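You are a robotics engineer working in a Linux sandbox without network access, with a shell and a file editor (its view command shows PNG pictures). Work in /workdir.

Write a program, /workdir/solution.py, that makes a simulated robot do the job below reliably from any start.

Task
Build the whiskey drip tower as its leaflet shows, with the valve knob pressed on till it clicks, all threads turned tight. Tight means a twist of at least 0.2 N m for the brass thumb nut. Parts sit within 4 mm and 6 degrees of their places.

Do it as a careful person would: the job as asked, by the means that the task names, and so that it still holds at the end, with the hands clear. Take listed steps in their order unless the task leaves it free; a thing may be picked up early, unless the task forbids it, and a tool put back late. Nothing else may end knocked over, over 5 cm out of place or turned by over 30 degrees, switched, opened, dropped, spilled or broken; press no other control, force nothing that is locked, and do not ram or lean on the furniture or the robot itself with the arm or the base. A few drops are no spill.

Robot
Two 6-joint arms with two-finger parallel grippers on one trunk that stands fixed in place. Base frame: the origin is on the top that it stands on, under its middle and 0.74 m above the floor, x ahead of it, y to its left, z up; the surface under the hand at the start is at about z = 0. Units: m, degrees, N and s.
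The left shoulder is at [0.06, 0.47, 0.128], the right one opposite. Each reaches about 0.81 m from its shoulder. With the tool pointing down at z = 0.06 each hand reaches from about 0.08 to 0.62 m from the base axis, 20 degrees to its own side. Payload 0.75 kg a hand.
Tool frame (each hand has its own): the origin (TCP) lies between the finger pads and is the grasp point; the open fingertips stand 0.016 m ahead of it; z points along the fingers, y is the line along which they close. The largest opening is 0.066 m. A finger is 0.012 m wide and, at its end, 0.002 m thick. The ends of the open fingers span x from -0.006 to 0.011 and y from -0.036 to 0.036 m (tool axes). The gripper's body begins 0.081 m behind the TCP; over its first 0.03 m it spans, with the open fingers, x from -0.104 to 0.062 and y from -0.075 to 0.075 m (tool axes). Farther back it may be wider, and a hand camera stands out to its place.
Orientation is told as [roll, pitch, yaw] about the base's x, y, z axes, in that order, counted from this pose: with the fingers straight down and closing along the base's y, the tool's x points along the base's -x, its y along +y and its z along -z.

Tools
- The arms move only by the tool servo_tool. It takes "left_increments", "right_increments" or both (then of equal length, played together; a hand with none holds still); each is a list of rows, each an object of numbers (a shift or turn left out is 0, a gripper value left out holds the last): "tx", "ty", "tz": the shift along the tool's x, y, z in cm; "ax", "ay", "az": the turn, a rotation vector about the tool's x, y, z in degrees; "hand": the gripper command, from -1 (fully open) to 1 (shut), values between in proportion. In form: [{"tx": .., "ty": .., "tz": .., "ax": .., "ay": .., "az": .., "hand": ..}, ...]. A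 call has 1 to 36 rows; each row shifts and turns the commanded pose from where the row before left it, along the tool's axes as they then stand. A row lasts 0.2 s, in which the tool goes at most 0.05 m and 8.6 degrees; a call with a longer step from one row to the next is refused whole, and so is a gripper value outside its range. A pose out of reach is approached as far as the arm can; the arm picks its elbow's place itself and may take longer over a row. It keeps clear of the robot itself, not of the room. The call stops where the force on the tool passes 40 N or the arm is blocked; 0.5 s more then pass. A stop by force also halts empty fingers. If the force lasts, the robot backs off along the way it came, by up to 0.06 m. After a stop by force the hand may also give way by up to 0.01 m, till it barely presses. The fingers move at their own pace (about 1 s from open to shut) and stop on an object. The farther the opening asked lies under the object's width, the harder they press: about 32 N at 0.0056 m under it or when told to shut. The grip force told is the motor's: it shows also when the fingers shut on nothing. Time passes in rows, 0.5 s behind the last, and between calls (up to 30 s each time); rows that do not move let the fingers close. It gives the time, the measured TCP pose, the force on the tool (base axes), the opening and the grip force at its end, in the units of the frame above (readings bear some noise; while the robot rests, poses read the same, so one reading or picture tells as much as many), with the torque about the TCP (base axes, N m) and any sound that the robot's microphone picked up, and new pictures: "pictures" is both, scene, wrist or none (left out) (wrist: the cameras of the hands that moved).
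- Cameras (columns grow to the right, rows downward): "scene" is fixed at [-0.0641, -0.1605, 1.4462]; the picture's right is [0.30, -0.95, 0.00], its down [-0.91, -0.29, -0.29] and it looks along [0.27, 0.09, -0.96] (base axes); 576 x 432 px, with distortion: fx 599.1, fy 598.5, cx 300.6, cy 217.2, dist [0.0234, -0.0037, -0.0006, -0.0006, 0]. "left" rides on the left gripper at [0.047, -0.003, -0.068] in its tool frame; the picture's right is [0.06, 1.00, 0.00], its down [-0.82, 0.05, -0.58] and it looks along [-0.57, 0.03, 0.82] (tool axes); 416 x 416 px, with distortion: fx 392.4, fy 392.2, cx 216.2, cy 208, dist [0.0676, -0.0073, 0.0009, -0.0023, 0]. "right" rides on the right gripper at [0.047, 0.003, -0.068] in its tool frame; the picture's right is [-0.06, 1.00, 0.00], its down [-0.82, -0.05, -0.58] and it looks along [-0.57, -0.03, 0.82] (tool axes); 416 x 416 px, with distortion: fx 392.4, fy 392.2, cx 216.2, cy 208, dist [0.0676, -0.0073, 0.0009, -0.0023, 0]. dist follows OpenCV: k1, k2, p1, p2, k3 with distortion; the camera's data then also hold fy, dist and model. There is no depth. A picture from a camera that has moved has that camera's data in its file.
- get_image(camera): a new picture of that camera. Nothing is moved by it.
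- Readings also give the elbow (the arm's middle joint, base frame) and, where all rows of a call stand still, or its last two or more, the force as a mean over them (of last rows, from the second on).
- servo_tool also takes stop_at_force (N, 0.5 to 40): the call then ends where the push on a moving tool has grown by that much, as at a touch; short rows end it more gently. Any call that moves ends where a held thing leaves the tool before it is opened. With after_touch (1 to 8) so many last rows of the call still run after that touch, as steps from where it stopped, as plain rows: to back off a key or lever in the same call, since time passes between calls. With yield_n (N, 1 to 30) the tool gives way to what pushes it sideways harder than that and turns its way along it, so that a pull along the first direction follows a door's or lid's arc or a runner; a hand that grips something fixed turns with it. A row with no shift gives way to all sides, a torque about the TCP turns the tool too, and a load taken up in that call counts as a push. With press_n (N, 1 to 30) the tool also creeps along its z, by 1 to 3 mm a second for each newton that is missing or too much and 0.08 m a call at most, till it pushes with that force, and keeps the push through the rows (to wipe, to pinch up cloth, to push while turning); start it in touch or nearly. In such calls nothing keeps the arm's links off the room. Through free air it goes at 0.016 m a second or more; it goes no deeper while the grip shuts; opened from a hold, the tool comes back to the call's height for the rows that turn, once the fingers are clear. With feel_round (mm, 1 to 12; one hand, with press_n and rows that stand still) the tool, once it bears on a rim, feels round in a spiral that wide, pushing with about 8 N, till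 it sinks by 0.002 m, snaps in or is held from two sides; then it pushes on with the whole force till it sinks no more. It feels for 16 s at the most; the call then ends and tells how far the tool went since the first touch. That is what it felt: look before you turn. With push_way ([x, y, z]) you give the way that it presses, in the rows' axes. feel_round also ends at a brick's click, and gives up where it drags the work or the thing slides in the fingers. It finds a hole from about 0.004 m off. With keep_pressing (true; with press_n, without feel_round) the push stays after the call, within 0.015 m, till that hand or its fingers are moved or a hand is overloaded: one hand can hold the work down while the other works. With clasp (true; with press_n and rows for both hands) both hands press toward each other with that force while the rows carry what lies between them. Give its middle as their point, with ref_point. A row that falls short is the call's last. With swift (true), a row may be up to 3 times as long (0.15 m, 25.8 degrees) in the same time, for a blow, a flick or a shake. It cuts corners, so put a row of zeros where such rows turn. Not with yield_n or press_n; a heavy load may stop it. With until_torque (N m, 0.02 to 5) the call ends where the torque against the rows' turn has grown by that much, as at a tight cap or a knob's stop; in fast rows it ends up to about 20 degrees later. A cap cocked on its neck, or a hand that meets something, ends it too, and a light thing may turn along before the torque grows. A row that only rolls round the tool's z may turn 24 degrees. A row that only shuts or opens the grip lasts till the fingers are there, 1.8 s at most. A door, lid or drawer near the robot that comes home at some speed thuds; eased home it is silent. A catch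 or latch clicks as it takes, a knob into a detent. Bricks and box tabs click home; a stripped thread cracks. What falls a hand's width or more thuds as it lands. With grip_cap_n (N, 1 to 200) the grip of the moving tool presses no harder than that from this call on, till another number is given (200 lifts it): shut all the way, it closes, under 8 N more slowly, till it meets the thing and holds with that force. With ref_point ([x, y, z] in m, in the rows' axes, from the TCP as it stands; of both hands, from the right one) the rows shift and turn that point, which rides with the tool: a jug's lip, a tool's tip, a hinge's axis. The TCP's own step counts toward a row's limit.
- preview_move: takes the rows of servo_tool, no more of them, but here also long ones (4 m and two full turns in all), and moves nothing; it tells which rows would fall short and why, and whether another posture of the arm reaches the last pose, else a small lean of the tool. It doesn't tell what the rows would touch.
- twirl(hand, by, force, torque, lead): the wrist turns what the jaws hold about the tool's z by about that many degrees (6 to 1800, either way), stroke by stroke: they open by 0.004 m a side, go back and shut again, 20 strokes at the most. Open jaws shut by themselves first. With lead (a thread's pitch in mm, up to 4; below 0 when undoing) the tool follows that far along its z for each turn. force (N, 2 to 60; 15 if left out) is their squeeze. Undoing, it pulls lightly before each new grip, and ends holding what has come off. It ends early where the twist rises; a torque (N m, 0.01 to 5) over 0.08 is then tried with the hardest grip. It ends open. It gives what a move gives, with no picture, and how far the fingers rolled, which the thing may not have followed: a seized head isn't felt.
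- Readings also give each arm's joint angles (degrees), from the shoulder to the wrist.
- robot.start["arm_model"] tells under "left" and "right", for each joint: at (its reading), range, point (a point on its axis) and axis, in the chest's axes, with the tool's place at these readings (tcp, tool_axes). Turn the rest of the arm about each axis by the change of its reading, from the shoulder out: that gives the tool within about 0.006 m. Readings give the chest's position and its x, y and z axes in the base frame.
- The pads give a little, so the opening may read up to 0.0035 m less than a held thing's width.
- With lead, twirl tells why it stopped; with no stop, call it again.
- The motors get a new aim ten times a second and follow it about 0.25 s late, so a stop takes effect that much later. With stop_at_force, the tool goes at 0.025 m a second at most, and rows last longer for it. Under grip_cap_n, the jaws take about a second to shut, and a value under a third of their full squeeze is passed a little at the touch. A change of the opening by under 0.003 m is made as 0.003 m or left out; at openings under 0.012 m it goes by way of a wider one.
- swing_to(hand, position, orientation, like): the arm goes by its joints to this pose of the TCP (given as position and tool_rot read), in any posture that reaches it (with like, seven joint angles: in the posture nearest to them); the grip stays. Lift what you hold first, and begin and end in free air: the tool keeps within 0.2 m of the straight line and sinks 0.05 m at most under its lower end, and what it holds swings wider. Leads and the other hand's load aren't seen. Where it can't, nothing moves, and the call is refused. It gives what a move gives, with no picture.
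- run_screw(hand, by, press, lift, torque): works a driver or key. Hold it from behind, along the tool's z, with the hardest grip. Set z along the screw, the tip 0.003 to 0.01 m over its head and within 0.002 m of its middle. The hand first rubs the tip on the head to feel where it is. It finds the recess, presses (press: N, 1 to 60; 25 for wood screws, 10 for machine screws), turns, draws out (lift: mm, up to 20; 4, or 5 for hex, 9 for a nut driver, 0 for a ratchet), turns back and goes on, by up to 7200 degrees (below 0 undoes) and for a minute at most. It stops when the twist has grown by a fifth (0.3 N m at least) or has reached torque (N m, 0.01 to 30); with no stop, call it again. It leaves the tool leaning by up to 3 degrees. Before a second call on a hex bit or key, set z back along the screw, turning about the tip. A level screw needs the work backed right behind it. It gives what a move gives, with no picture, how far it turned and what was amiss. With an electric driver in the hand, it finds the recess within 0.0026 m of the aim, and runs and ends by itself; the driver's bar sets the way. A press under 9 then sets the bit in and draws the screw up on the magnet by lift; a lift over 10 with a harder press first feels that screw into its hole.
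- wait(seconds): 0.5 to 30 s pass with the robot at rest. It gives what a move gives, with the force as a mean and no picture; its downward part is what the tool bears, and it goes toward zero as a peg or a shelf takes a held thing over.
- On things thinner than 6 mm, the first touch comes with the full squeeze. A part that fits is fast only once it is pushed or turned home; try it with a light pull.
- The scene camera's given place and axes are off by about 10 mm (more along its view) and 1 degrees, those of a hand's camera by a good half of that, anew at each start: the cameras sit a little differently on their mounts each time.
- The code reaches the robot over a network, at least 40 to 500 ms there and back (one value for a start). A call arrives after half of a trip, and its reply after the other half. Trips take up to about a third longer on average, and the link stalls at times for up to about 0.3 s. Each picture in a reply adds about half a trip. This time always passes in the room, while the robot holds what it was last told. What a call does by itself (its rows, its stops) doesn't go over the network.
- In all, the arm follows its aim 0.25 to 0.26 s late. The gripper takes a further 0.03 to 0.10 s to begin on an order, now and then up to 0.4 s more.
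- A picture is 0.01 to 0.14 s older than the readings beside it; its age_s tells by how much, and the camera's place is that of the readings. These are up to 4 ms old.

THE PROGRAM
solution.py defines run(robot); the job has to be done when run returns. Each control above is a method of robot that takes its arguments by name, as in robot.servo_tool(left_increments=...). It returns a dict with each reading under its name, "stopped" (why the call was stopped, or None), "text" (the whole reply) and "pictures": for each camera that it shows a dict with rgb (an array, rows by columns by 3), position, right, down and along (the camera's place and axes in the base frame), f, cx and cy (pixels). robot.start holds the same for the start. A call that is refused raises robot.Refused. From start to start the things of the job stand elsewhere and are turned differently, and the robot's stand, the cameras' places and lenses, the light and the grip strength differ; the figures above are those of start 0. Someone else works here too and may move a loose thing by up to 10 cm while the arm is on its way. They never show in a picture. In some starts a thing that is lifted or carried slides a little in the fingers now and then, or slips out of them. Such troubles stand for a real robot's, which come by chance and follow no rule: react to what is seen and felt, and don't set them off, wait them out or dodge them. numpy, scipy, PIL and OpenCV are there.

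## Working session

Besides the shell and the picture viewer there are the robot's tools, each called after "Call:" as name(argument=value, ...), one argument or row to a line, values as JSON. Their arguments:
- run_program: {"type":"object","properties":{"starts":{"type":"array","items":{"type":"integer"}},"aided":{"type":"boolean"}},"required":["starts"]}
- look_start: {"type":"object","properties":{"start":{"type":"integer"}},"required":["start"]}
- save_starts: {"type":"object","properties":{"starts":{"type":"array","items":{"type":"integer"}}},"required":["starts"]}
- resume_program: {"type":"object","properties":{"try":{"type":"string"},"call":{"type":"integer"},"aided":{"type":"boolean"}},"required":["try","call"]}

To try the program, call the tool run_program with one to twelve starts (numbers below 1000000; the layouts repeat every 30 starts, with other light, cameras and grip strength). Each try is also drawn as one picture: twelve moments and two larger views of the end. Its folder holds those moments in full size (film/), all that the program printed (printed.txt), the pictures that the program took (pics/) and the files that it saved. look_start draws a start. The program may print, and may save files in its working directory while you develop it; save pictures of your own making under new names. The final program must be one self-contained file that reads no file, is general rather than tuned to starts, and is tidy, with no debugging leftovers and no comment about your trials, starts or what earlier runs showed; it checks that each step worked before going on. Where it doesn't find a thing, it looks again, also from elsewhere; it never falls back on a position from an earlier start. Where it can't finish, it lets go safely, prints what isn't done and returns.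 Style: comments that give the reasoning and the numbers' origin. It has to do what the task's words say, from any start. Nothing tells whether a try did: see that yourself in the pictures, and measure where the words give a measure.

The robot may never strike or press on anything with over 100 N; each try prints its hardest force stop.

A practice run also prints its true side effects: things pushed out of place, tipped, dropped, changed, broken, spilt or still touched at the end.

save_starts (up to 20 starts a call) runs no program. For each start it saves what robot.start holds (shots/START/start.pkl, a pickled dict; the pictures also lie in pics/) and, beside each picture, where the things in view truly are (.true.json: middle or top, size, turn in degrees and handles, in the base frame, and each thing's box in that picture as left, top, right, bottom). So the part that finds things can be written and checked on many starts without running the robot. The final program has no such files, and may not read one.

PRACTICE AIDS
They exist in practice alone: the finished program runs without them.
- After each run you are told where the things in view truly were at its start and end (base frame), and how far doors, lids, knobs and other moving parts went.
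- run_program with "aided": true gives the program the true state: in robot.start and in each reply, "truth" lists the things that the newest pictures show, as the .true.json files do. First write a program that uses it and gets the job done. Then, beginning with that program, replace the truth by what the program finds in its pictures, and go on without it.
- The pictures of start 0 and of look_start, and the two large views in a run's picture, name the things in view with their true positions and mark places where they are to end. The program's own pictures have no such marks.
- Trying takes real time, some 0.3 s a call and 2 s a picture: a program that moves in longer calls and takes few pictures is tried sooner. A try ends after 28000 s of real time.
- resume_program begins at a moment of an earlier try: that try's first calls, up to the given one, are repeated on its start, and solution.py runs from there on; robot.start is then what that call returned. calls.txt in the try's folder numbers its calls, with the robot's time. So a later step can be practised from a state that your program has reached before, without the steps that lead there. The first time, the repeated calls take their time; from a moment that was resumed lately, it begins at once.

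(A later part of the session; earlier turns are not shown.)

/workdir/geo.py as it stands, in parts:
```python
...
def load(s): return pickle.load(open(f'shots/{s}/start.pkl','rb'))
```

View /workdir/v/a.png

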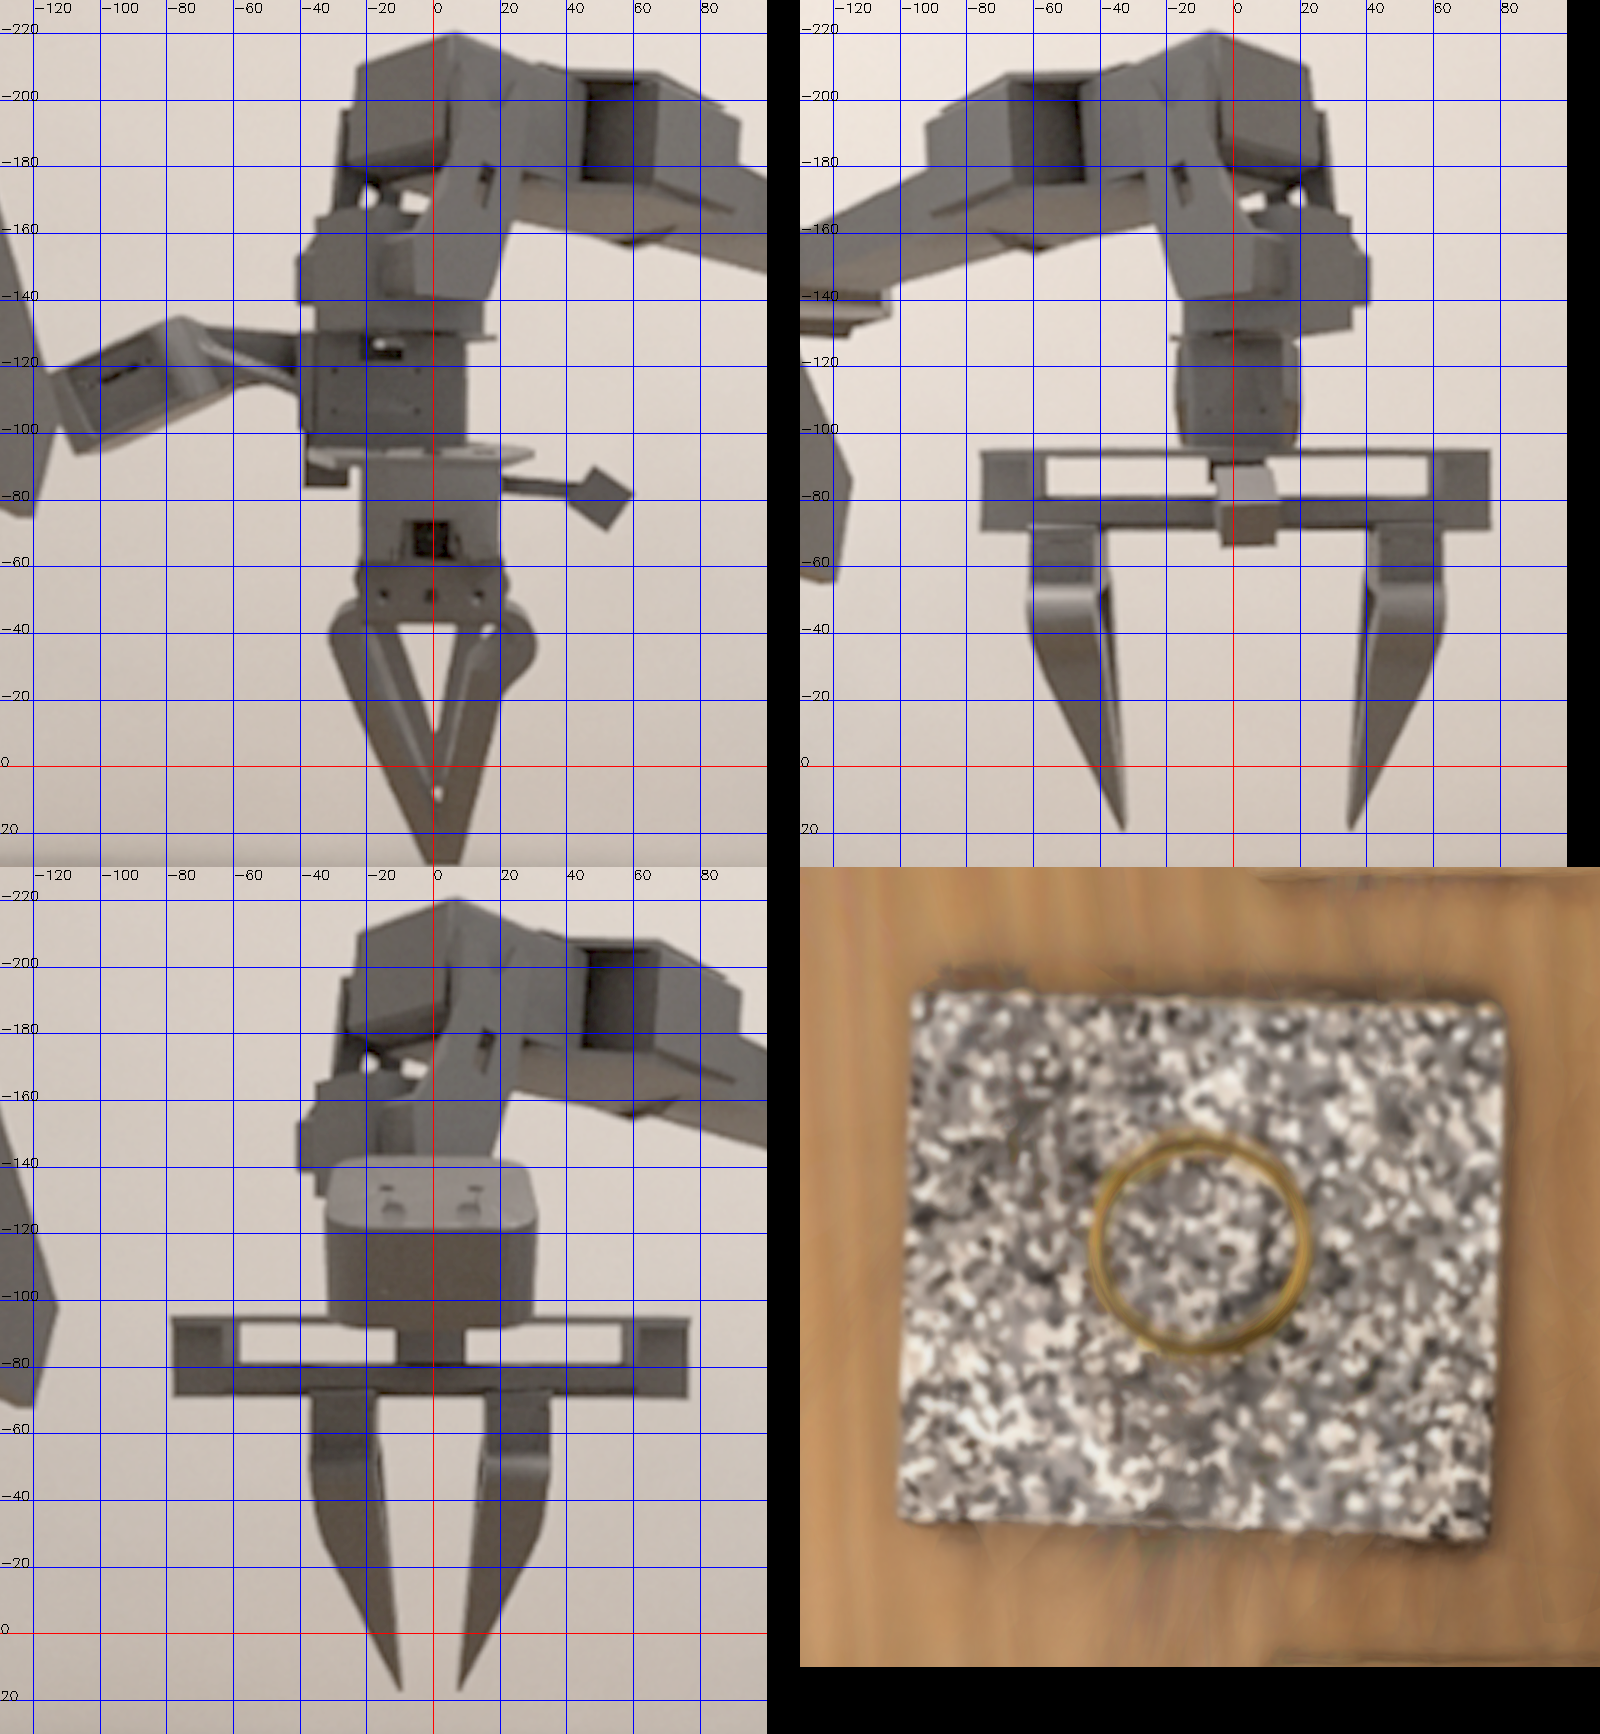

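```bash
cd /workdir && ls && cat src/a_base.py src/b_arm.py
```

```text
ba1.py
cal9.pkl
dev.py
e1.py
e2.py
e3.py
e4.py
fit1.py
fit2.py
geo.py
kin.py
lib0.py
lib1.py
log.txt
off.py
pics
runs
shots
show.py
solution.py
src
start0
t1.py
tab.py
v
import itertools
import math

import cv2
import numpy as np
from scipy import optimize
from scipy.spatial.transform import Rotation

MM = 0.001
DEG = math.pi / 180
UP = np.array([0.0, 0.0, 1.0])


class Trouble(Exception):
    """A step went wrong; the caller may look again and have another go."""


# ---------------------------------------------------------------- geometry

def turn(axis, angle):
    """Rotation matrices about coordinate axis 0, 1 or 2, for one angle or an array of them."""
    angle = np.asarray(angle, float)
    i, j = (axis + 1) % 3, (axis + 2) % 3
    matrix = np.zeros(angle.shape + (3, 3))
    matrix[..., axis, axis] = 1
    matrix[..., i, i] = matrix[..., j, j] = np.cos(angle)
    matrix[..., j, i] = np.sin(angle)
    matrix[..., i, j] = -np.sin(angle)
    return matrix


def frame(position=(0, 0, 0), rotation=np.eye(3)):
    """4 x 4 poses from positions and rotation matrices (both may be stacks)."""
    position, rotation = np.asarray(position, float), np.asarray(rotation, float)
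    pose = np.zeros(np.broadcast_shapes(position.shape[:-1], rotation.shape[:-2]) + (4, 4))
    pose[..., :3, :3] = rotation
    pose[..., :3, 3] = position
    pose[..., 3, 3] = 1
    return pose


def inverse(pose):
    rotation = np.swapaxes(pose[..., :3, :3], -1, -2)
    return frame(-(rotation @ pose[..., :3, 3:])[..., 0], rotation)


def nudge(six):
    """The pose made of a shift (first three numbers) and a rotation vector."""
    return frame(six[:3], cv2.Rodrigues(np.array(six[3:6], float))[0])


def rotation_vector(rotation):
    return Rotation.from_matrix(rotation).as_rotvec()


def carry(pose, points):
    """Points given in a pose's own axes, in the axes that the pose is given in."""
    return np.asarray(points, float) @ np.swapaxes(pose[..., :3, :3], -1, -2) + (
        pose[..., None, :3, 3] if pose.ndim > 2 else pose[:3, 3])


def raised(pose, height):
    return frame((0, 0, height)) @ pose


def length(vectors):
    return np.linalg.norm(vectors, axis=-1)


def unit(vectors):
    return vectors / np.maximum(length(vectors), 1e-12)[..., None]


def wrap(angle):
    return (angle + math.pi) % (2 * math.pi) - math.pi


def tilt_of(pose):
    return math.acos(np.clip(pose[2, 2], -1, 1))


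def yaw_of(pose):
    return math.atan2(pose[1, 0], pose[0, 0])


def leaning(heading, lean):
    """Tool axes with the fingers closing level and leaning from straight down toward `heading`.

    A positive lean has the hand's camera on top, a negative one has it underneath.
    """
    return turn(2, heading) @ turn(1, math.pi - np.asarray(lean)) @ turn(2, math.pi)


def between(start, end, count):
    """`count` poses on the straight way from `start` (left out) to `end`."""
    share = np.arange(1, count + 1)[:, None] / count
    spin = Rotation.from_rotvec(share * rotation_vector(start[:3, :3].T @ end[:3, :3]))
    return frame(start[:3, 3] + share * (end[:3, 3] - start[:3, 3]), start[:3, :3] @ spin.as_matrix())


# ---------------------------------------------------------------- the arms

# Link lengths and joint ranges are those of robot.start["arm_model"], unwound to all joints at zero.
UPPER_ARM = np.array([0.05955, 0.0, 0.3])
FOREARM, HAND = 0.3, 0.1997
# The ranges keep some degrees off the stops, off the stretched elbow (11 degrees) and off the
# straight wrist, where the robot's own solver could jump to another posture.
JOINT_LOW = np.array([-170, -95, 26, -165, 14, -171]) * DEG
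JOINT_HIGH = np.array([170, 66, 172, 165, 122, 171]) * DEG
# How far a joint's command has to lead before friction lets it follow; a little under the measured
# values, so that a correction falls short rather than hunting.
DEADBAND = np.array([0.08, 0.45, 0.3, 0.12, 0.15, 0.1]) * DEG
OPEN = 0.066


class Arm:
    """One arm: its true kinematics (found by calibration) and its moves in joint space."""

    def __init__(self, link, name):
        self.link, self.name = link, name
        self.side = 1.0 if name == "right" else -1.0
        self.shoulder = np.array([0.06, -0.47 * self.side, 0.128])
        self.offset = np.zeros(6)       # true joint angles less the read ones
        self.base = np.eye(4)           # small error in the place of the whole arm
        self.told_mount = inverse(self.read_pose()) @ told_camera(link.reading["pictures"][name])
        self.mount = self.told_mount    # the camera's true place in the tool's axes
        self.lead = np.zeros(6)         # where in its deadband each joint's command lies
        self.opening = OPEN             # the room that the fingers take up
        self.load = None                # the part in the hand

    def chain(self, joints):
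        """Elbow, wrist and tool pose of the ideal arm."""
        q = np.moveaxis(np.asarray(joints, float), -1, 0)
        axes = turn(2, self.side * q[0]) @ turn(1, q[1])
        elbow = self.shoulder + axes @ UPPER_ARM
        axes = axes @ turn(1, q[2])
        wrist = elbow + FOREARM * axes[..., 2]
        axes = axes @ turn(2, self.side * q[3]) @ turn(1, q[4]) @ turn(2, self.side * q[5])
        return elbow, wrist, frame(wrist + HAND * axes[..., 2], axes)

    def unchain(self, pose):
        """Joints of the ideal arm for a tool pose, elbow up; NaN where it is out of reach."""
        reach = pose[..., :3, 3] - HAND * pose[..., :3, 2] - self.shoulder
        upper, crook = length(UPPER_ARM), math.atan2(UPPER_ARM[0], UPPER_ARM[2])
        cosine = ((reach ** 2).sum(-1) - upper ** 2 - FOREARM ** 2) / (2 * upper * FOREARM)
        bend = np.arccos(np.where(abs(cosine) <= 1, cosine, np.nan))
        waist = np.arctan2(reach[..., 1], reach[..., 0])
        lift = (np.arctan2(length(reach[..., :2]), reach[..., 2]) - crook
                - np.arctan2(FOREARM * np.sin(bend), upper + FOREARM * np.cos(bend)))
        rest = np.swapaxes(turn(2, waist) @ turn(1, lift + bend + crook), -1, -2) @ pose[..., :3, :3]
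        return np.stack([self.side * waist, lift, bend + crook,
                         self.side * np.arctan2(rest[..., 1, 2], rest[..., 0, 2]),
                         np.arccos(np.clip(rest[..., 2, 2], -1, 1)),
                         self.side * np.arctan2(rest[..., 2, 1], -rest[..., 2, 0])], -1)

    def tool_at(self, joints):
        return self.base @ self.chain(joints + self.offset)[2]

    def joints_for(self, pose):
        return self.unchain(inverse(self.base) @ pose) - self.offset

    @staticmethod
    def in_range(joints, slack=0.0):
        return ((joints > JOINT_LOW - slack) & (joints < JOINT_HIGH + slack)).all(-1)

    def read_pose(self):
        reading = self.link.reading
        angles = Rotation.from_euler("xyz", reading[self.name + "_tool_rot"], degrees=True)
        return frame(reading[self.name + "_position"], angles.as_matrix() @ np.diag([-1.0, 1.0, -1.0]))

    def finer_joints(self, pose):
        """The pose is told more finely than the joint angles, so take them from it where that agrees."""
        told = np.delete(self.link.reading[self.name + "_joint angles"], 2) * DEG
        joints = self.unchain(pose)
        return joints if (abs(joints - told) < 0.5 * DEG).all() else told

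    @property
    def joints(self):
        return self.finer_joints(self.read_pose())

    @property
    def tool(self):
        return self.tool_at(self.joints)

    @property
    def width(self):
        return self.link.reading[self.name + "_grip_width"]

    @property
    def force(self):
        return np.array(self.link.reading[self.name + "_wrist_force"])

    def rows(self, path):
        """Servo rows along joint waypoints, each joint led by its deadband; and the leads at the end."""
        here = self.joints
        lead, aims = self.lead.copy(), [here + self.lead]
        for joints in path:
            moving = abs(joints - here) > 0.03 * DEG
            lead = np.where(moving, np.sign(joints - here) * DEADBAND, lead)
            here = np.where(moving, joints, here)
            aims.append(joints + lead)
        poses = self.chain(np.array(aims))[2]
        steps = inverse(poses[:-1]) @ poses[1:]
        values = np.c_[steps[:, :3, 3] * 100, rotation_vector(steps[:, :3, :3]) / DEG]
        return [dict(zip(("tx", "ty", "tz", "ax", "ay", "az"), map(float, row))) for row in values], aims[-1]

    def follow(self, path, hand=None, **options):
        """Goes through the joint waypoints, one a row; tells why it was stopped, if it was."""
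        rows, aim = self.rows(path)
        if hand is not None:
            rows[0]["hand"] = hand
        for first in range(0, len(rows), 36):
            reading = self.link.call("servo_tool", **{self.name + "_increments": rows[first:first + 36]}, **options)
            if reading["stopped"]:
                self.lead = np.zeros(6)
                return reading["stopped"]
        self.lead = np.clip(aim - self.joints, -DEADBAND, DEADBAND)
        return None

    def paced(self, corners, step=0.035, swing=7 * DEG):
        """Waypoints along a polyline in joint space, eased in and out so that the arm does not overshoot."""
        corners = np.vstack([self.joints, corners])
        fine = np.vstack([np.linspace(a, b, 2 + int(abs(b - a).max() / DEG))[1:]
                          for a, b in zip(corners, corners[1:])])
        fine = np.vstack([corners[0], fine])
        poses = self.chain(fine)[2]
        steps = inverse(poses[:-1]) @ poses[1:]
        effort = np.maximum(length(steps[:, :3, 3]) / step, length(rotation_vector(steps[:, :3, :3])) / swing)
        effort = np.r_[0, np.cumsum(np.maximum(effort, abs(np.diff(fine, axis=0)).max(1) / (12 * DEG)) + 1e-9)]
        speeds = np.ones(math.ceil(effort[-1] + 0.9) + (effort[-1] > 1))
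        speeds[0] = 0.6
        speeds[-1] = 0.3
        if len(speeds) > 2:
            speeds[-2] = 0.7
        marks = np.cumsum(speeds) / speeds.sum() * effort[-1]
        return np.stack([np.interp(marks, effort, column) for column in fine.T], -1)

    def straight(self, goal, start=None):
        """Joint waypoints that keep the tool on the straight way to a pose."""
        start = self.tool if start is None else start
        size = max(length(goal[:3, 3] - start[:3, 3]) / 0.01,
                   length(rotation_vector(start[:3, :3].T @ goal[:3, :3])) / (3 * DEG))
        return self.joints_for(between(start, goal, 1 + int(size)))

    def glide(self, goal, step=0.02, **options):
        """Moves the tool straight to a pose."""
        path = self.straight(goal)
        if not self.in_range(path, 3.5 * DEG).all() or abs(np.diff(np.vstack([self.joints, path]), axis=0)).max() > 1:
            raise Trouble("the %s arm cannot follow a straight way" % self.name)
        return self.follow(self.paced(path, step), **options)

    def grip(self, opening, **options):
        """Sets the fingers to an opening; 0 shuts them on whatever lies between."""
        hand = float(np.clip(1 - 2 * opening / OPEN, -1, 1))
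        self.link.call("servo_tool", **{self.name + "_increments": [{"hand": hand}]}, **options)
        self.opening = self.width

    def look(self):
        picture = self.link.robot.get_image(camera=self.name)["pictures"][self.name]
        joints = self.finer_joints(told_camera(picture) @ inverse(self.told_mount))
        return View(picture, self, joints)


class Link:
    """The robot and its latest readings."""

    def __init__(self, robot):
        self.robot, self.reading = robot, robot.start

    def call(self, control, **arguments):
        try:
            self.reading = getattr(self.robot, control)(**arguments)
        except self.robot.Refused as refusal:
            raise Trouble("%s was refused: %s" % (control, refusal))
        return self.reading
```

```bash
cd /workdir && cat src/c_view.py src/d_cal.py dev.py off.py show.py e4.py
```

```text
# ---------------------------------------------------------------- pictures

def told_camera(picture):
    axes = np.array([picture["right"], picture["down"], picture["along"]], float).T
    left, _, right = np.linalg.svd(axes)
    return frame(picture["position"], left @ right)


class View:
    """A picture of a hand's camera with the lens's distortion taken out, and where it was taken."""

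    def __init__(self, picture, arm, joints):
        self.focal = np.array([picture["f"], picture.get("fy", picture["f"])])
        self.centre = np.array([picture["cx"], picture["cy"]])
        lens = np.array([[self.focal[0], 0, self.centre[0]], [0, self.focal[1], self.centre[1]], [0, 0, 1]])
        self.size = np.array(picture["rgb"].shape[1::-1])
        maps = cv2.initUndistortRectifyMap(lens, np.array(picture.get("dist", np.zeros(5)), float), None,
                                           lens, tuple(self.size), cv2.CV_32FC1)
        self.rgb = cv2.remap(np.asarray(picture["rgb"], np.uint8), *maps, cv2.INTER_CUBIC,
                             borderMode=cv2.BORDER_REPLICATE)
        self.arm, self.joints, self.opening = arm, joints, arm.width
        self.place()

    def place(self):
        self.tool = self.arm.tool_at(self.joints)
        self.pose = self.tool @ self.arm.mount

    @property
    def eye(self):
        return self.pose[:3, 3]

    def project(self, points):
        local = (np.asarray(points, float) - self.eye) @ self.pose[:3, :3]
        return local[..., :2] / np.maximum(local[..., 2:], 1e-3) * self.focal + self.centre

    def bearings(self, pixels):
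        """Directions through pixels, in the camera's axes."""
        flat = (np.asarray(pixels, float) - self.centre) / self.focal
        return np.concatenate([flat, np.ones(flat.shape[:-1] + (1,))], -1)

    def on_level(self, pixels, height):
        rays = self.bearings(pixels) @ self.pose[:3, :3].T
        return self.eye + rays * (height - self.eye[2]) / np.minimum(rays[..., 2:], -1e-3)

    def shows(self, pixels, border=3):
        return ((pixels >= border) & (pixels <= self.size - 1 - border)).all(-1)

    def from_above(self, centre, height, half, pitch):
        """The level plane at `height` as seen from straight above: columns along x, rows along y."""
        line = np.arange(-half, half, pitch)
        x, y = np.meshgrid(centre[0] + line, centre[1] + line)
        pixels = self.project(np.stack([x, y, np.full_like(x, height)], -1))
        return sample(self.rgb, pixels, cv2.INTER_CUBIC), self.shows(pixels)


def sample(image, pixels, how=cv2.INTER_LINEAR):
    return cv2.remap(image, np.asarray(pixels, np.float32), None, how, borderMode=cv2.BORDER_REPLICATE)


# ---------------------------------------------------------------- calibration on the granite

SLAB_TOP = 0.016
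SPECKLE_PITCH = 0.7 * MM    # about one pixel of a view from above the rods


def granite_score(view, centre, half):
    """Where a view shows grey, busy texture: no other thing here has that over a hand's width."""
    top, seen = view.from_above(centre, SLAB_TOP, half, 1.5 * MM)
    top = top.astype(np.float32)
    grey = top.mean(-1)
    smooth = cv2.GaussianBlur(top, (0, 0), 3)
    busy = cv2.GaussianBlur(abs(grey - cv2.GaussianBlur(grey, (0, 0), 2)), (0, 0), 2) / (smooth.mean(-1) + 20)
    pale = (smooth.max(-1) - smooth.min(-1)) / (smooth.max(-1) + 1) < 0.33
    return (busy > 0.04) & pale & seen


def speckles(view, centre, half=0.14):
    """SIFT features of the slab's plane around `centre`: bearings in the camera's axes, and descriptors."""
    top, seen = view.from_above(centre, SLAB_TOP, half, SPECKLE_PITCH)
    granite = cv2.resize(granite_score(view, centre, half).astype(np.uint8), seen.shape[::-1])
    mask = cv2.erode(granite & seen, np.ones((5, 5), np.uint8))
    spots, descriptors = cv2.SIFT_create(contrastThreshold=0.03).detectAndCompute(
        cv2.cvtColor(top, cv2.COLOR_RGB2GRAY), mask)
    if len(spots) < 8:
        return np.zeros((0, 3)), np.zeros((0, 128), np.float32)
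    places = np.array([spot.pt for spot in spots]) * SPECKLE_PITCH - half + centre[:2]
    return view.bearings(view.project(np.c_[places, np.full(len(places), SLAB_TOP)])), descriptors


def on_slab(poses, bearings):
    rays = (poses[..., :3, :3] @ bearings[..., None])[..., 0]
    return poses[..., :2, 3] + rays[..., :2] * (SLAB_TOP - poses[..., 2, 3:]) / rays[..., 2:]


def pair_up(first, second):
    """Index pairs of descriptors that match clearly better than any other (Lowe's ratio)."""
    if min(len(first), len(second)) < 8:
        return np.zeros((0, 2), int)
    found = cv2.BFMatcher().knnMatch(first, second, k=2)
    return np.array([(a.queryIdx, a.trainIdx) for a, b in found if a.distance < 0.78 * b.distance],
                    int).reshape(-1, 2)


def calibrate(views, centre):
    """Finds each arm's joint offsets and camera mount from views of the level, speckled slab.

    The same speckle has to fall on the same spot of the slab from every view. Returns the views that
    took part with their features, and the disagreement that is left, in metres.
    """
    features = [speckles(view, centre) for view in views]
    pairs, bearings = [], []
    for i, j in itertools.combinations(range(len(views)), 2):
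        found = pair_up(features[i][1], features[j][1])
        if len(found) < 20:
            continue
        a, b = features[i][0][found[:, 0]], features[j][0][found[:, 1]]
        _, agree = cv2.findHomography(on_slab(views[i].pose, a) / MM, on_slab(views[j].pose, b) / MM,
                                      cv2.RANSAC, 0.7)
        agree = np.flatnonzero(agree) if agree is not None else []
        if len(agree) >= 20:
            chosen = agree[np.linspace(0, len(agree) - 1, 20).astype(int)]
            pairs += [(i, j)] * len(chosen)
            bearings.append(np.stack([a[chosen], b[chosen]], 1))
    if not pairs:
        raise Trouble("the views of the foot have nothing in common")
    pairs, bearings = np.array(pairs), np.concatenate(bearings)
    arms = sorted({view.arm for view in views}, key=lambda arm: arm.name)
    owner = np.array([arms.index(view.arm) for view in views])
    joints = np.array([view.joints for view in views])
    # Expected sizes: joint offsets, the mount's and the arm base's shift and turn, and a reading's own error.
    per_arm = np.r_[np.array([0.5, 0.6, 0.6, 3, 3, 0.7]) * DEG, [8 * MM] * 3, [0.8 * DEG] * 3,
                    [0.7 * MM] * 3, [0.25 * DEG] * 3]
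    sizes = np.r_[np.tile(per_arm, len(arms)), np.full(joints.size, 0.05 * DEG)]

    def cameras(scaled):
        values = scaled * sizes
        read = joints + values[18 * len(arms):].reshape(-1, 6)
        poses = np.zeros((len(views), 4, 4))
        for number, arm in enumerate(arms):
            own = values[18 * number:18 * number + 18]
            arm.offset, arm.mount = own[:6], arm.told_mount @ nudge(own[6:12])
            arm.base = frame(arm.shoulder) @ nudge(own[12:]) @ frame(-arm.shoulder)
            poses[owner == number] = arm.tool_at(read[owner == number]) @ arm.mount
        return poses

    def gaps(scaled):
        spots = on_slab(cameras(scaled)[pairs], bearings)
        return (spots[:, 0] - spots[:, 1]).ravel()

    solution = optimize.least_squares(lambda x: np.r_[gaps(x) / (0.4 * MM), x], np.zeros(len(sizes)),
                                      loss="soft_l1", f_scale=2.0, max_nfev=30, ftol=1e-4).x
    left_over = np.median(abs(gaps(solution)))
    for view, pose in zip(views, cameras(solution)):
        view.place()
        view.pose = pose
    return [(views[i], features[i]) for i in np.unique(pairs)], left_over
import pickle,sys,time,os
_f=open('log.txt','w')
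def say(*a): print(*a,file=_f,flush=True)
np.set_printoptions(precision=2,suppress=True,linewidth=220)
VIEWS=[]
def vdump(v,tag=''):
    d={k:x for k,x in v.__dict__.items() if k in('focal','centre','size','rgb','joints','opening','tool','pose')};d['name']=v.arm.name;d['tag']=tag;d['told']=v.arm.told_mount;d['other']={k:v.arm.link.reading[k] for k in v.arm.link.reading if k.endswith(('position','tool_rot','width','angles'))}
    VIEWS.append(d)
def vsave(): pickle.dump(VIEWS,open('views.pkl','wb'))
# offline helpers: rebuild arms and views from a dump
import glob,pickle,time,sys
for _f in sorted(glob.glob('/workdir/src/[a-y]_*.py')): exec(compile(open(_f).read(),_f,'exec'))
from show import mont
np.set_printoptions(precision=2,suppress=True,linewidth=220)
def load_views(run):
    D=pickle.load(open(run+'/views.pkl','rb'));arms={};V=[]
    for d in D:
        if d['name'] not in arms:
            a=Arm.__new__(Arm);a.name=d['name'];a.side=1. if a.name=='right' else -1.;a.shoulder=np.array([.06,-.47*a.side,.128]);a.offset=np.zeros(6);a.base=np.eye(4);a.told_mount=a.mount=d['told'];a.load=None;a.opening=OPEN;arms[a.name]=a
        v=View.__new__(View);v.__dict__.update(d);v.arm=arms[d['name']];V.append(v)
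        if 'cal' in d: v.arm.offset,v.arm.base,v.arm.mount=d['cal']
    return arms,V
def bgr(v,s=1): return cv2.resize(v.rgb[...,::-1],None,fx=s,fy=s,interpolation=cv2.INTER_CUBIC)
import sys,cv2,numpy as np
def mont(files,out,cols,scale=1.0):
    ims=[cv2.imread(f) if isinstance(f,str) else f for f in files]
    ims=[cv2.resize(i,None,fx=scale,fy=scale,interpolation=cv2.INTER_CUBIC) for i in ims]
    h=max(i.shape[0] for i in ims);w=max(i.shape[1] for i in ims)
    rows=(len(ims)+cols-1)//cols
    M=np.zeros((rows*h,cols*w,3),np.uint8)
    for k,i in enumerate(ims):
        M[(k//cols)*h:(k//cols)*h+i.shape[0],(k%cols)*w:(k%cols)*w+i.shape[1]]=i
    cv2.imwrite(out,M)
if __name__=='__main__':
    mont(sys.argv[4:],sys.argv[1],int(sys.argv[2]),float(sys.argv[3]))
def run(robot):
    link=Link(robot);A={h:Arm(link,h) for h in('left','right')};rng=np.random.default_rng(0)
    def go(a,pose,fix=1):
        q=a.joints_for(pose)
        if not a.in_range(q): say('unreachable',q/DEG);return False
        s=a.follow(a.paced([q]))
        for i in range(fix):
            e=(a.tool[:3,3]-pose[:3,3])*1000;a.follow([q]);say(a.name,'err',e,'->',(a.tool[:3,3]-pose[:3,3])*1000,s)
        return True
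    def aim(a,c,al,dist):
        # camera looking along al at c, any reachable roll with level closing axis
        al=unit(np.array(al,float));out=[]
        for up in (1,-1):
            dn=unit(up*UP-al*al[2]*up);C=np.c_[np.cross(dn,al),dn,al];T=frame(np.array(c)-al*dist,C)@inverse(a.mount)
            if a.in_range(a.joints_for(T)):out.append(T)
        return out
    for a in A.values():
        a.glide(frame(a.tool[:3,3]*[1,1,0]+[0,0,.31],leaning(math.pi,-15*DEG)))
    home={h:frame([.32,-.35*a.side,.33],leaning(math.pi,0)) for h,a in A.items()}
    for h,a in A.items(): go(a,home[h])
    c=np.array([.225,.007,.016])
    for h,a in A.items():
        L=[]
        while len(L)<12:
            T=frame([rng.uniform(.15,.5),-a.side*rng.uniform(-.05,.3),rng.uniform(.3,.38)],leaning(rng.uniform(-3.14,3.14),rng.uniform(-.5,1.)))
            q=a.joints_for(T)
            if not a.in_range(q) or abs(q[3])>1 or q[1]<-.3: continue
            C=T@a.mount;v=c-C[:3,3]
            if unit(v)@C[:3,2]<math.cos(10*DEG) or length(v)>.48 or not .7<-unit(v)[2]<.96 or carry(T,[-.104,0,-.081])[2]<.3: continue
            L.append((q[5],T))
        for _,T in sorted(L,key=lambda x:x[0]):
            go(a,T,0);vdump(a.look(),'cal')
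        go(a,home[h])
    # the right gripper seen by the left camera
    l,r=A['left'],A['right'];P=np.array([.42,-.15,.2])
    go(r,frame(P+[0,-.03,.06],leaning(math.pi,0)));go(r,frame(P,leaning(math.pi,0)))
    T=aim(l,P+[0,0,.1],[0,-1,0],.36);say(len(T));go(l,T[0])
    for w in (.066,0.016):
        r.grip(w)
        for ph in ((180,135,90,270,315,360) if w>.03 else (360,270,180)):
            go(r,frame(P,leaning(ph*DEG,0)),0);vdump(l.look(),'grip')
    r.grip(0);vdump(r.look(),'shut');r.grip(.033);vdump(r.look(),'half');r.grip(OPEN)
    go(l,home['left']);go(r,frame(P+[0,-.03,.06],leaning(math.pi,0)));go(r,home['right'])
    # friction: sweeps of single joints
    for j in range(6):
        out=[];q0=l.joints;p0=l.chain(q0)[2];d=np.zeros(6)
        for sg in [1]*5+[-1]*10+[1]*7:
            d[j]+=sg*(.25 if j in(1,2) else .15)*DEG;p1=l.chain(q0+d)[2];s=inverse(p0)@p1;p0=p1
            link.call('servo_tool',left_increments=[dict(zip(("tx","ty","tz","ax","ay","az"),map(float,np.r_[s[:3,3]*100,rotation_vector(s[:3,:3])/DEG])))])
            out.append((l.joints-q0-d)[j]/DEG)
        say('joint',j,np.array(out))
    vsave()
```

```bash
cd /workdir && ls start0/pics runs/* | head -60; python3 - <<'E'
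import json
d=json.load(open('shots/0/pics/000_scene.true.json')) if __import__('os').path.exists('shots/0/pics/000_scene.true.json') else None
import glob
print(glob.glob('shots/0/*')+glob.glob('shots/0/pics/*'))
print(json.dumps(d)[:2500])
E
```

```text
runs/002_start1:
pics

runs/004_start9:
calls.txt
film
film.png
log.pkl
pics
printed.txt
solution.py

runs/005_start9:
calls.txt
film
film.png
log.pkl
pics
printed.txt
solution.py

runs/006_start9:
calls.txt
film
film.png
pics
printed.txt
solution.py

runs/007_start21:
calls.txt
film
film.png
log.pkl
log.txt
pics
printed.txt
solution.py

runs/007_start39:
ba.pkl
calls.txt
film
film.png
log.pkl
log.txt
ortho.png
pics
printed.txt
solution.py

runs/007_start9:
ba.pkl
calls.txt
film
film.png
log.pkl
log.txt
ortho.png
pics
['shots/0/start.pkl', 'shots/0/pics', 'shots/0/pics/000_scene.png', 'shots/0/pics/000_left.json', 'shots/0/pics/000_left.png', 'shots/0/pics/000_scene.json', 'shots/0/pics/000_scene.true.json', 'shots/0/pics/000_right.true.json', 'shots/0/pics/000_right.png', 'shots/0/pics/000_left.true.json', 'shots/0/pics/000_right.json']
{"time_s": 0.0, "things": [{"name": "tower foot", "centre": [0.407, 0.013, 0.125], "size": [0.18, 0.16, 0.25], "yaw": -86.0, "tilt": 0, "foot_top_z": [0.0, 0.25], "box": [254, 131, 338, 229]}, {"name": "catch flask", "centre": [0.223, -0.374, 0.039], "size": [0.056, 0.056, 0.068], "yaw": 129.0, "tilt": 13, "foot_top_z": [-0.003, 0.081], "box": [414, 293, 440, 318]}, {"name": "short copper spacer", "centre": [0.275, 0.175, 0.052], "size": [0.016, 0.016, 0.088], "yaw": -90.0, "tilt": 0, "foot_top_z": [0.008, 0.096], "box": [210, 206, 221, 222]}, {"name": "long black spacer", "centre": [0.325, 0.2, 0.062], "size": [0.016, 0.016, 0.108], "yaw": -90.0, "tilt": 0, "foot_top_z": [0.008, 0.116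], "box": [206, 181, 219, 201]}, {"name": "short copper spacer", "centre": [0.275, 0.225, 0.052], "size": [0.016, 0.016, 0.088], "yaw": -90.0, "tilt": 0, "foot_top_z": [0.008, 0.096], "box": [190, 199, 203, 216]}, {"name": "long black spacer", "centre": [0.325, 0.25, 0.062], "size": [0.016, 0.016, 0.108], "yaw": -90.0, "tilt": 0, "foot_top_z": [0.008, 0.116], "box": [188, 180, 200, 195]}, {"name": "short copper spacer", "centre": [0.275, 0.275, 0.052], "size": [0.016, 0.016, 0.088], "yaw": -90.0, "tilt": 0, "foot_top_z": [0.008, 0.096], "box": [170, 192, 184, 210]}, {"name": "long black spacer", "centre": [0.325, 0.3, 0.062], "size": [0.016, 0.016, 0.108], "yaw": -90.0, "tilt": 0, "foot_top_z": [0.008, 0.116], "box": [169, 174, 182, 189]}, {"name": "walnut tower deck", "centre": [0.458, 0.366, 0.024], "size": [0.136, 0.123, 0.008], "yaw": -90.0, "tilt": 0, "foot_top_z": [0.02, 0.028], "box": [138, 102, 206, 150]}, {"name": "walnut tower deck", "centre": [0.458, 0.214, 0.024], "size": [0.136, 0.123, 0.008], "yaw": -90.0, "tilt": 0, "foot_top_z": [0.02, 0.028], "box": [206, 119, 261, 166]}, {"name": "clear spice jar", "centre": [0.164, -0.242, 0.035], "size": [0.058, 0.058, 0.07], "yaw": 119.0, "tilt": 0, "foot_top_z": [0.0, 0.07], "box": [354, 297, 381, 326]}, {"name": "stem filter", "centre": [0.201, -0.002, 0.039], "size": [0.05, 0.05, 0.078], "yaw": -81.0, "tilt": 0, "foot_top_z": [0.0, 0.078], "box": [266, 259, 286, 279]}, {"name": "spice basket", "centre": [0.302, -0.145, 0.036], "size": [0.05, 0.05, 0.056], "yaw": 157.0, "tilt": 0, "foot_top_z": [0.008, 0.064], "box": [334, 232, 356, 258]}, {"name": "drip spreader", "centre": [0.638, -0.372, 0.008], "size": [0.054, 0.054, 0.016], "yaw": -95.0, "tilt": 0, "foot_top_z": [0.0, 0.016], "box": [455, 145, 476, 165]}, {"name":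 
```

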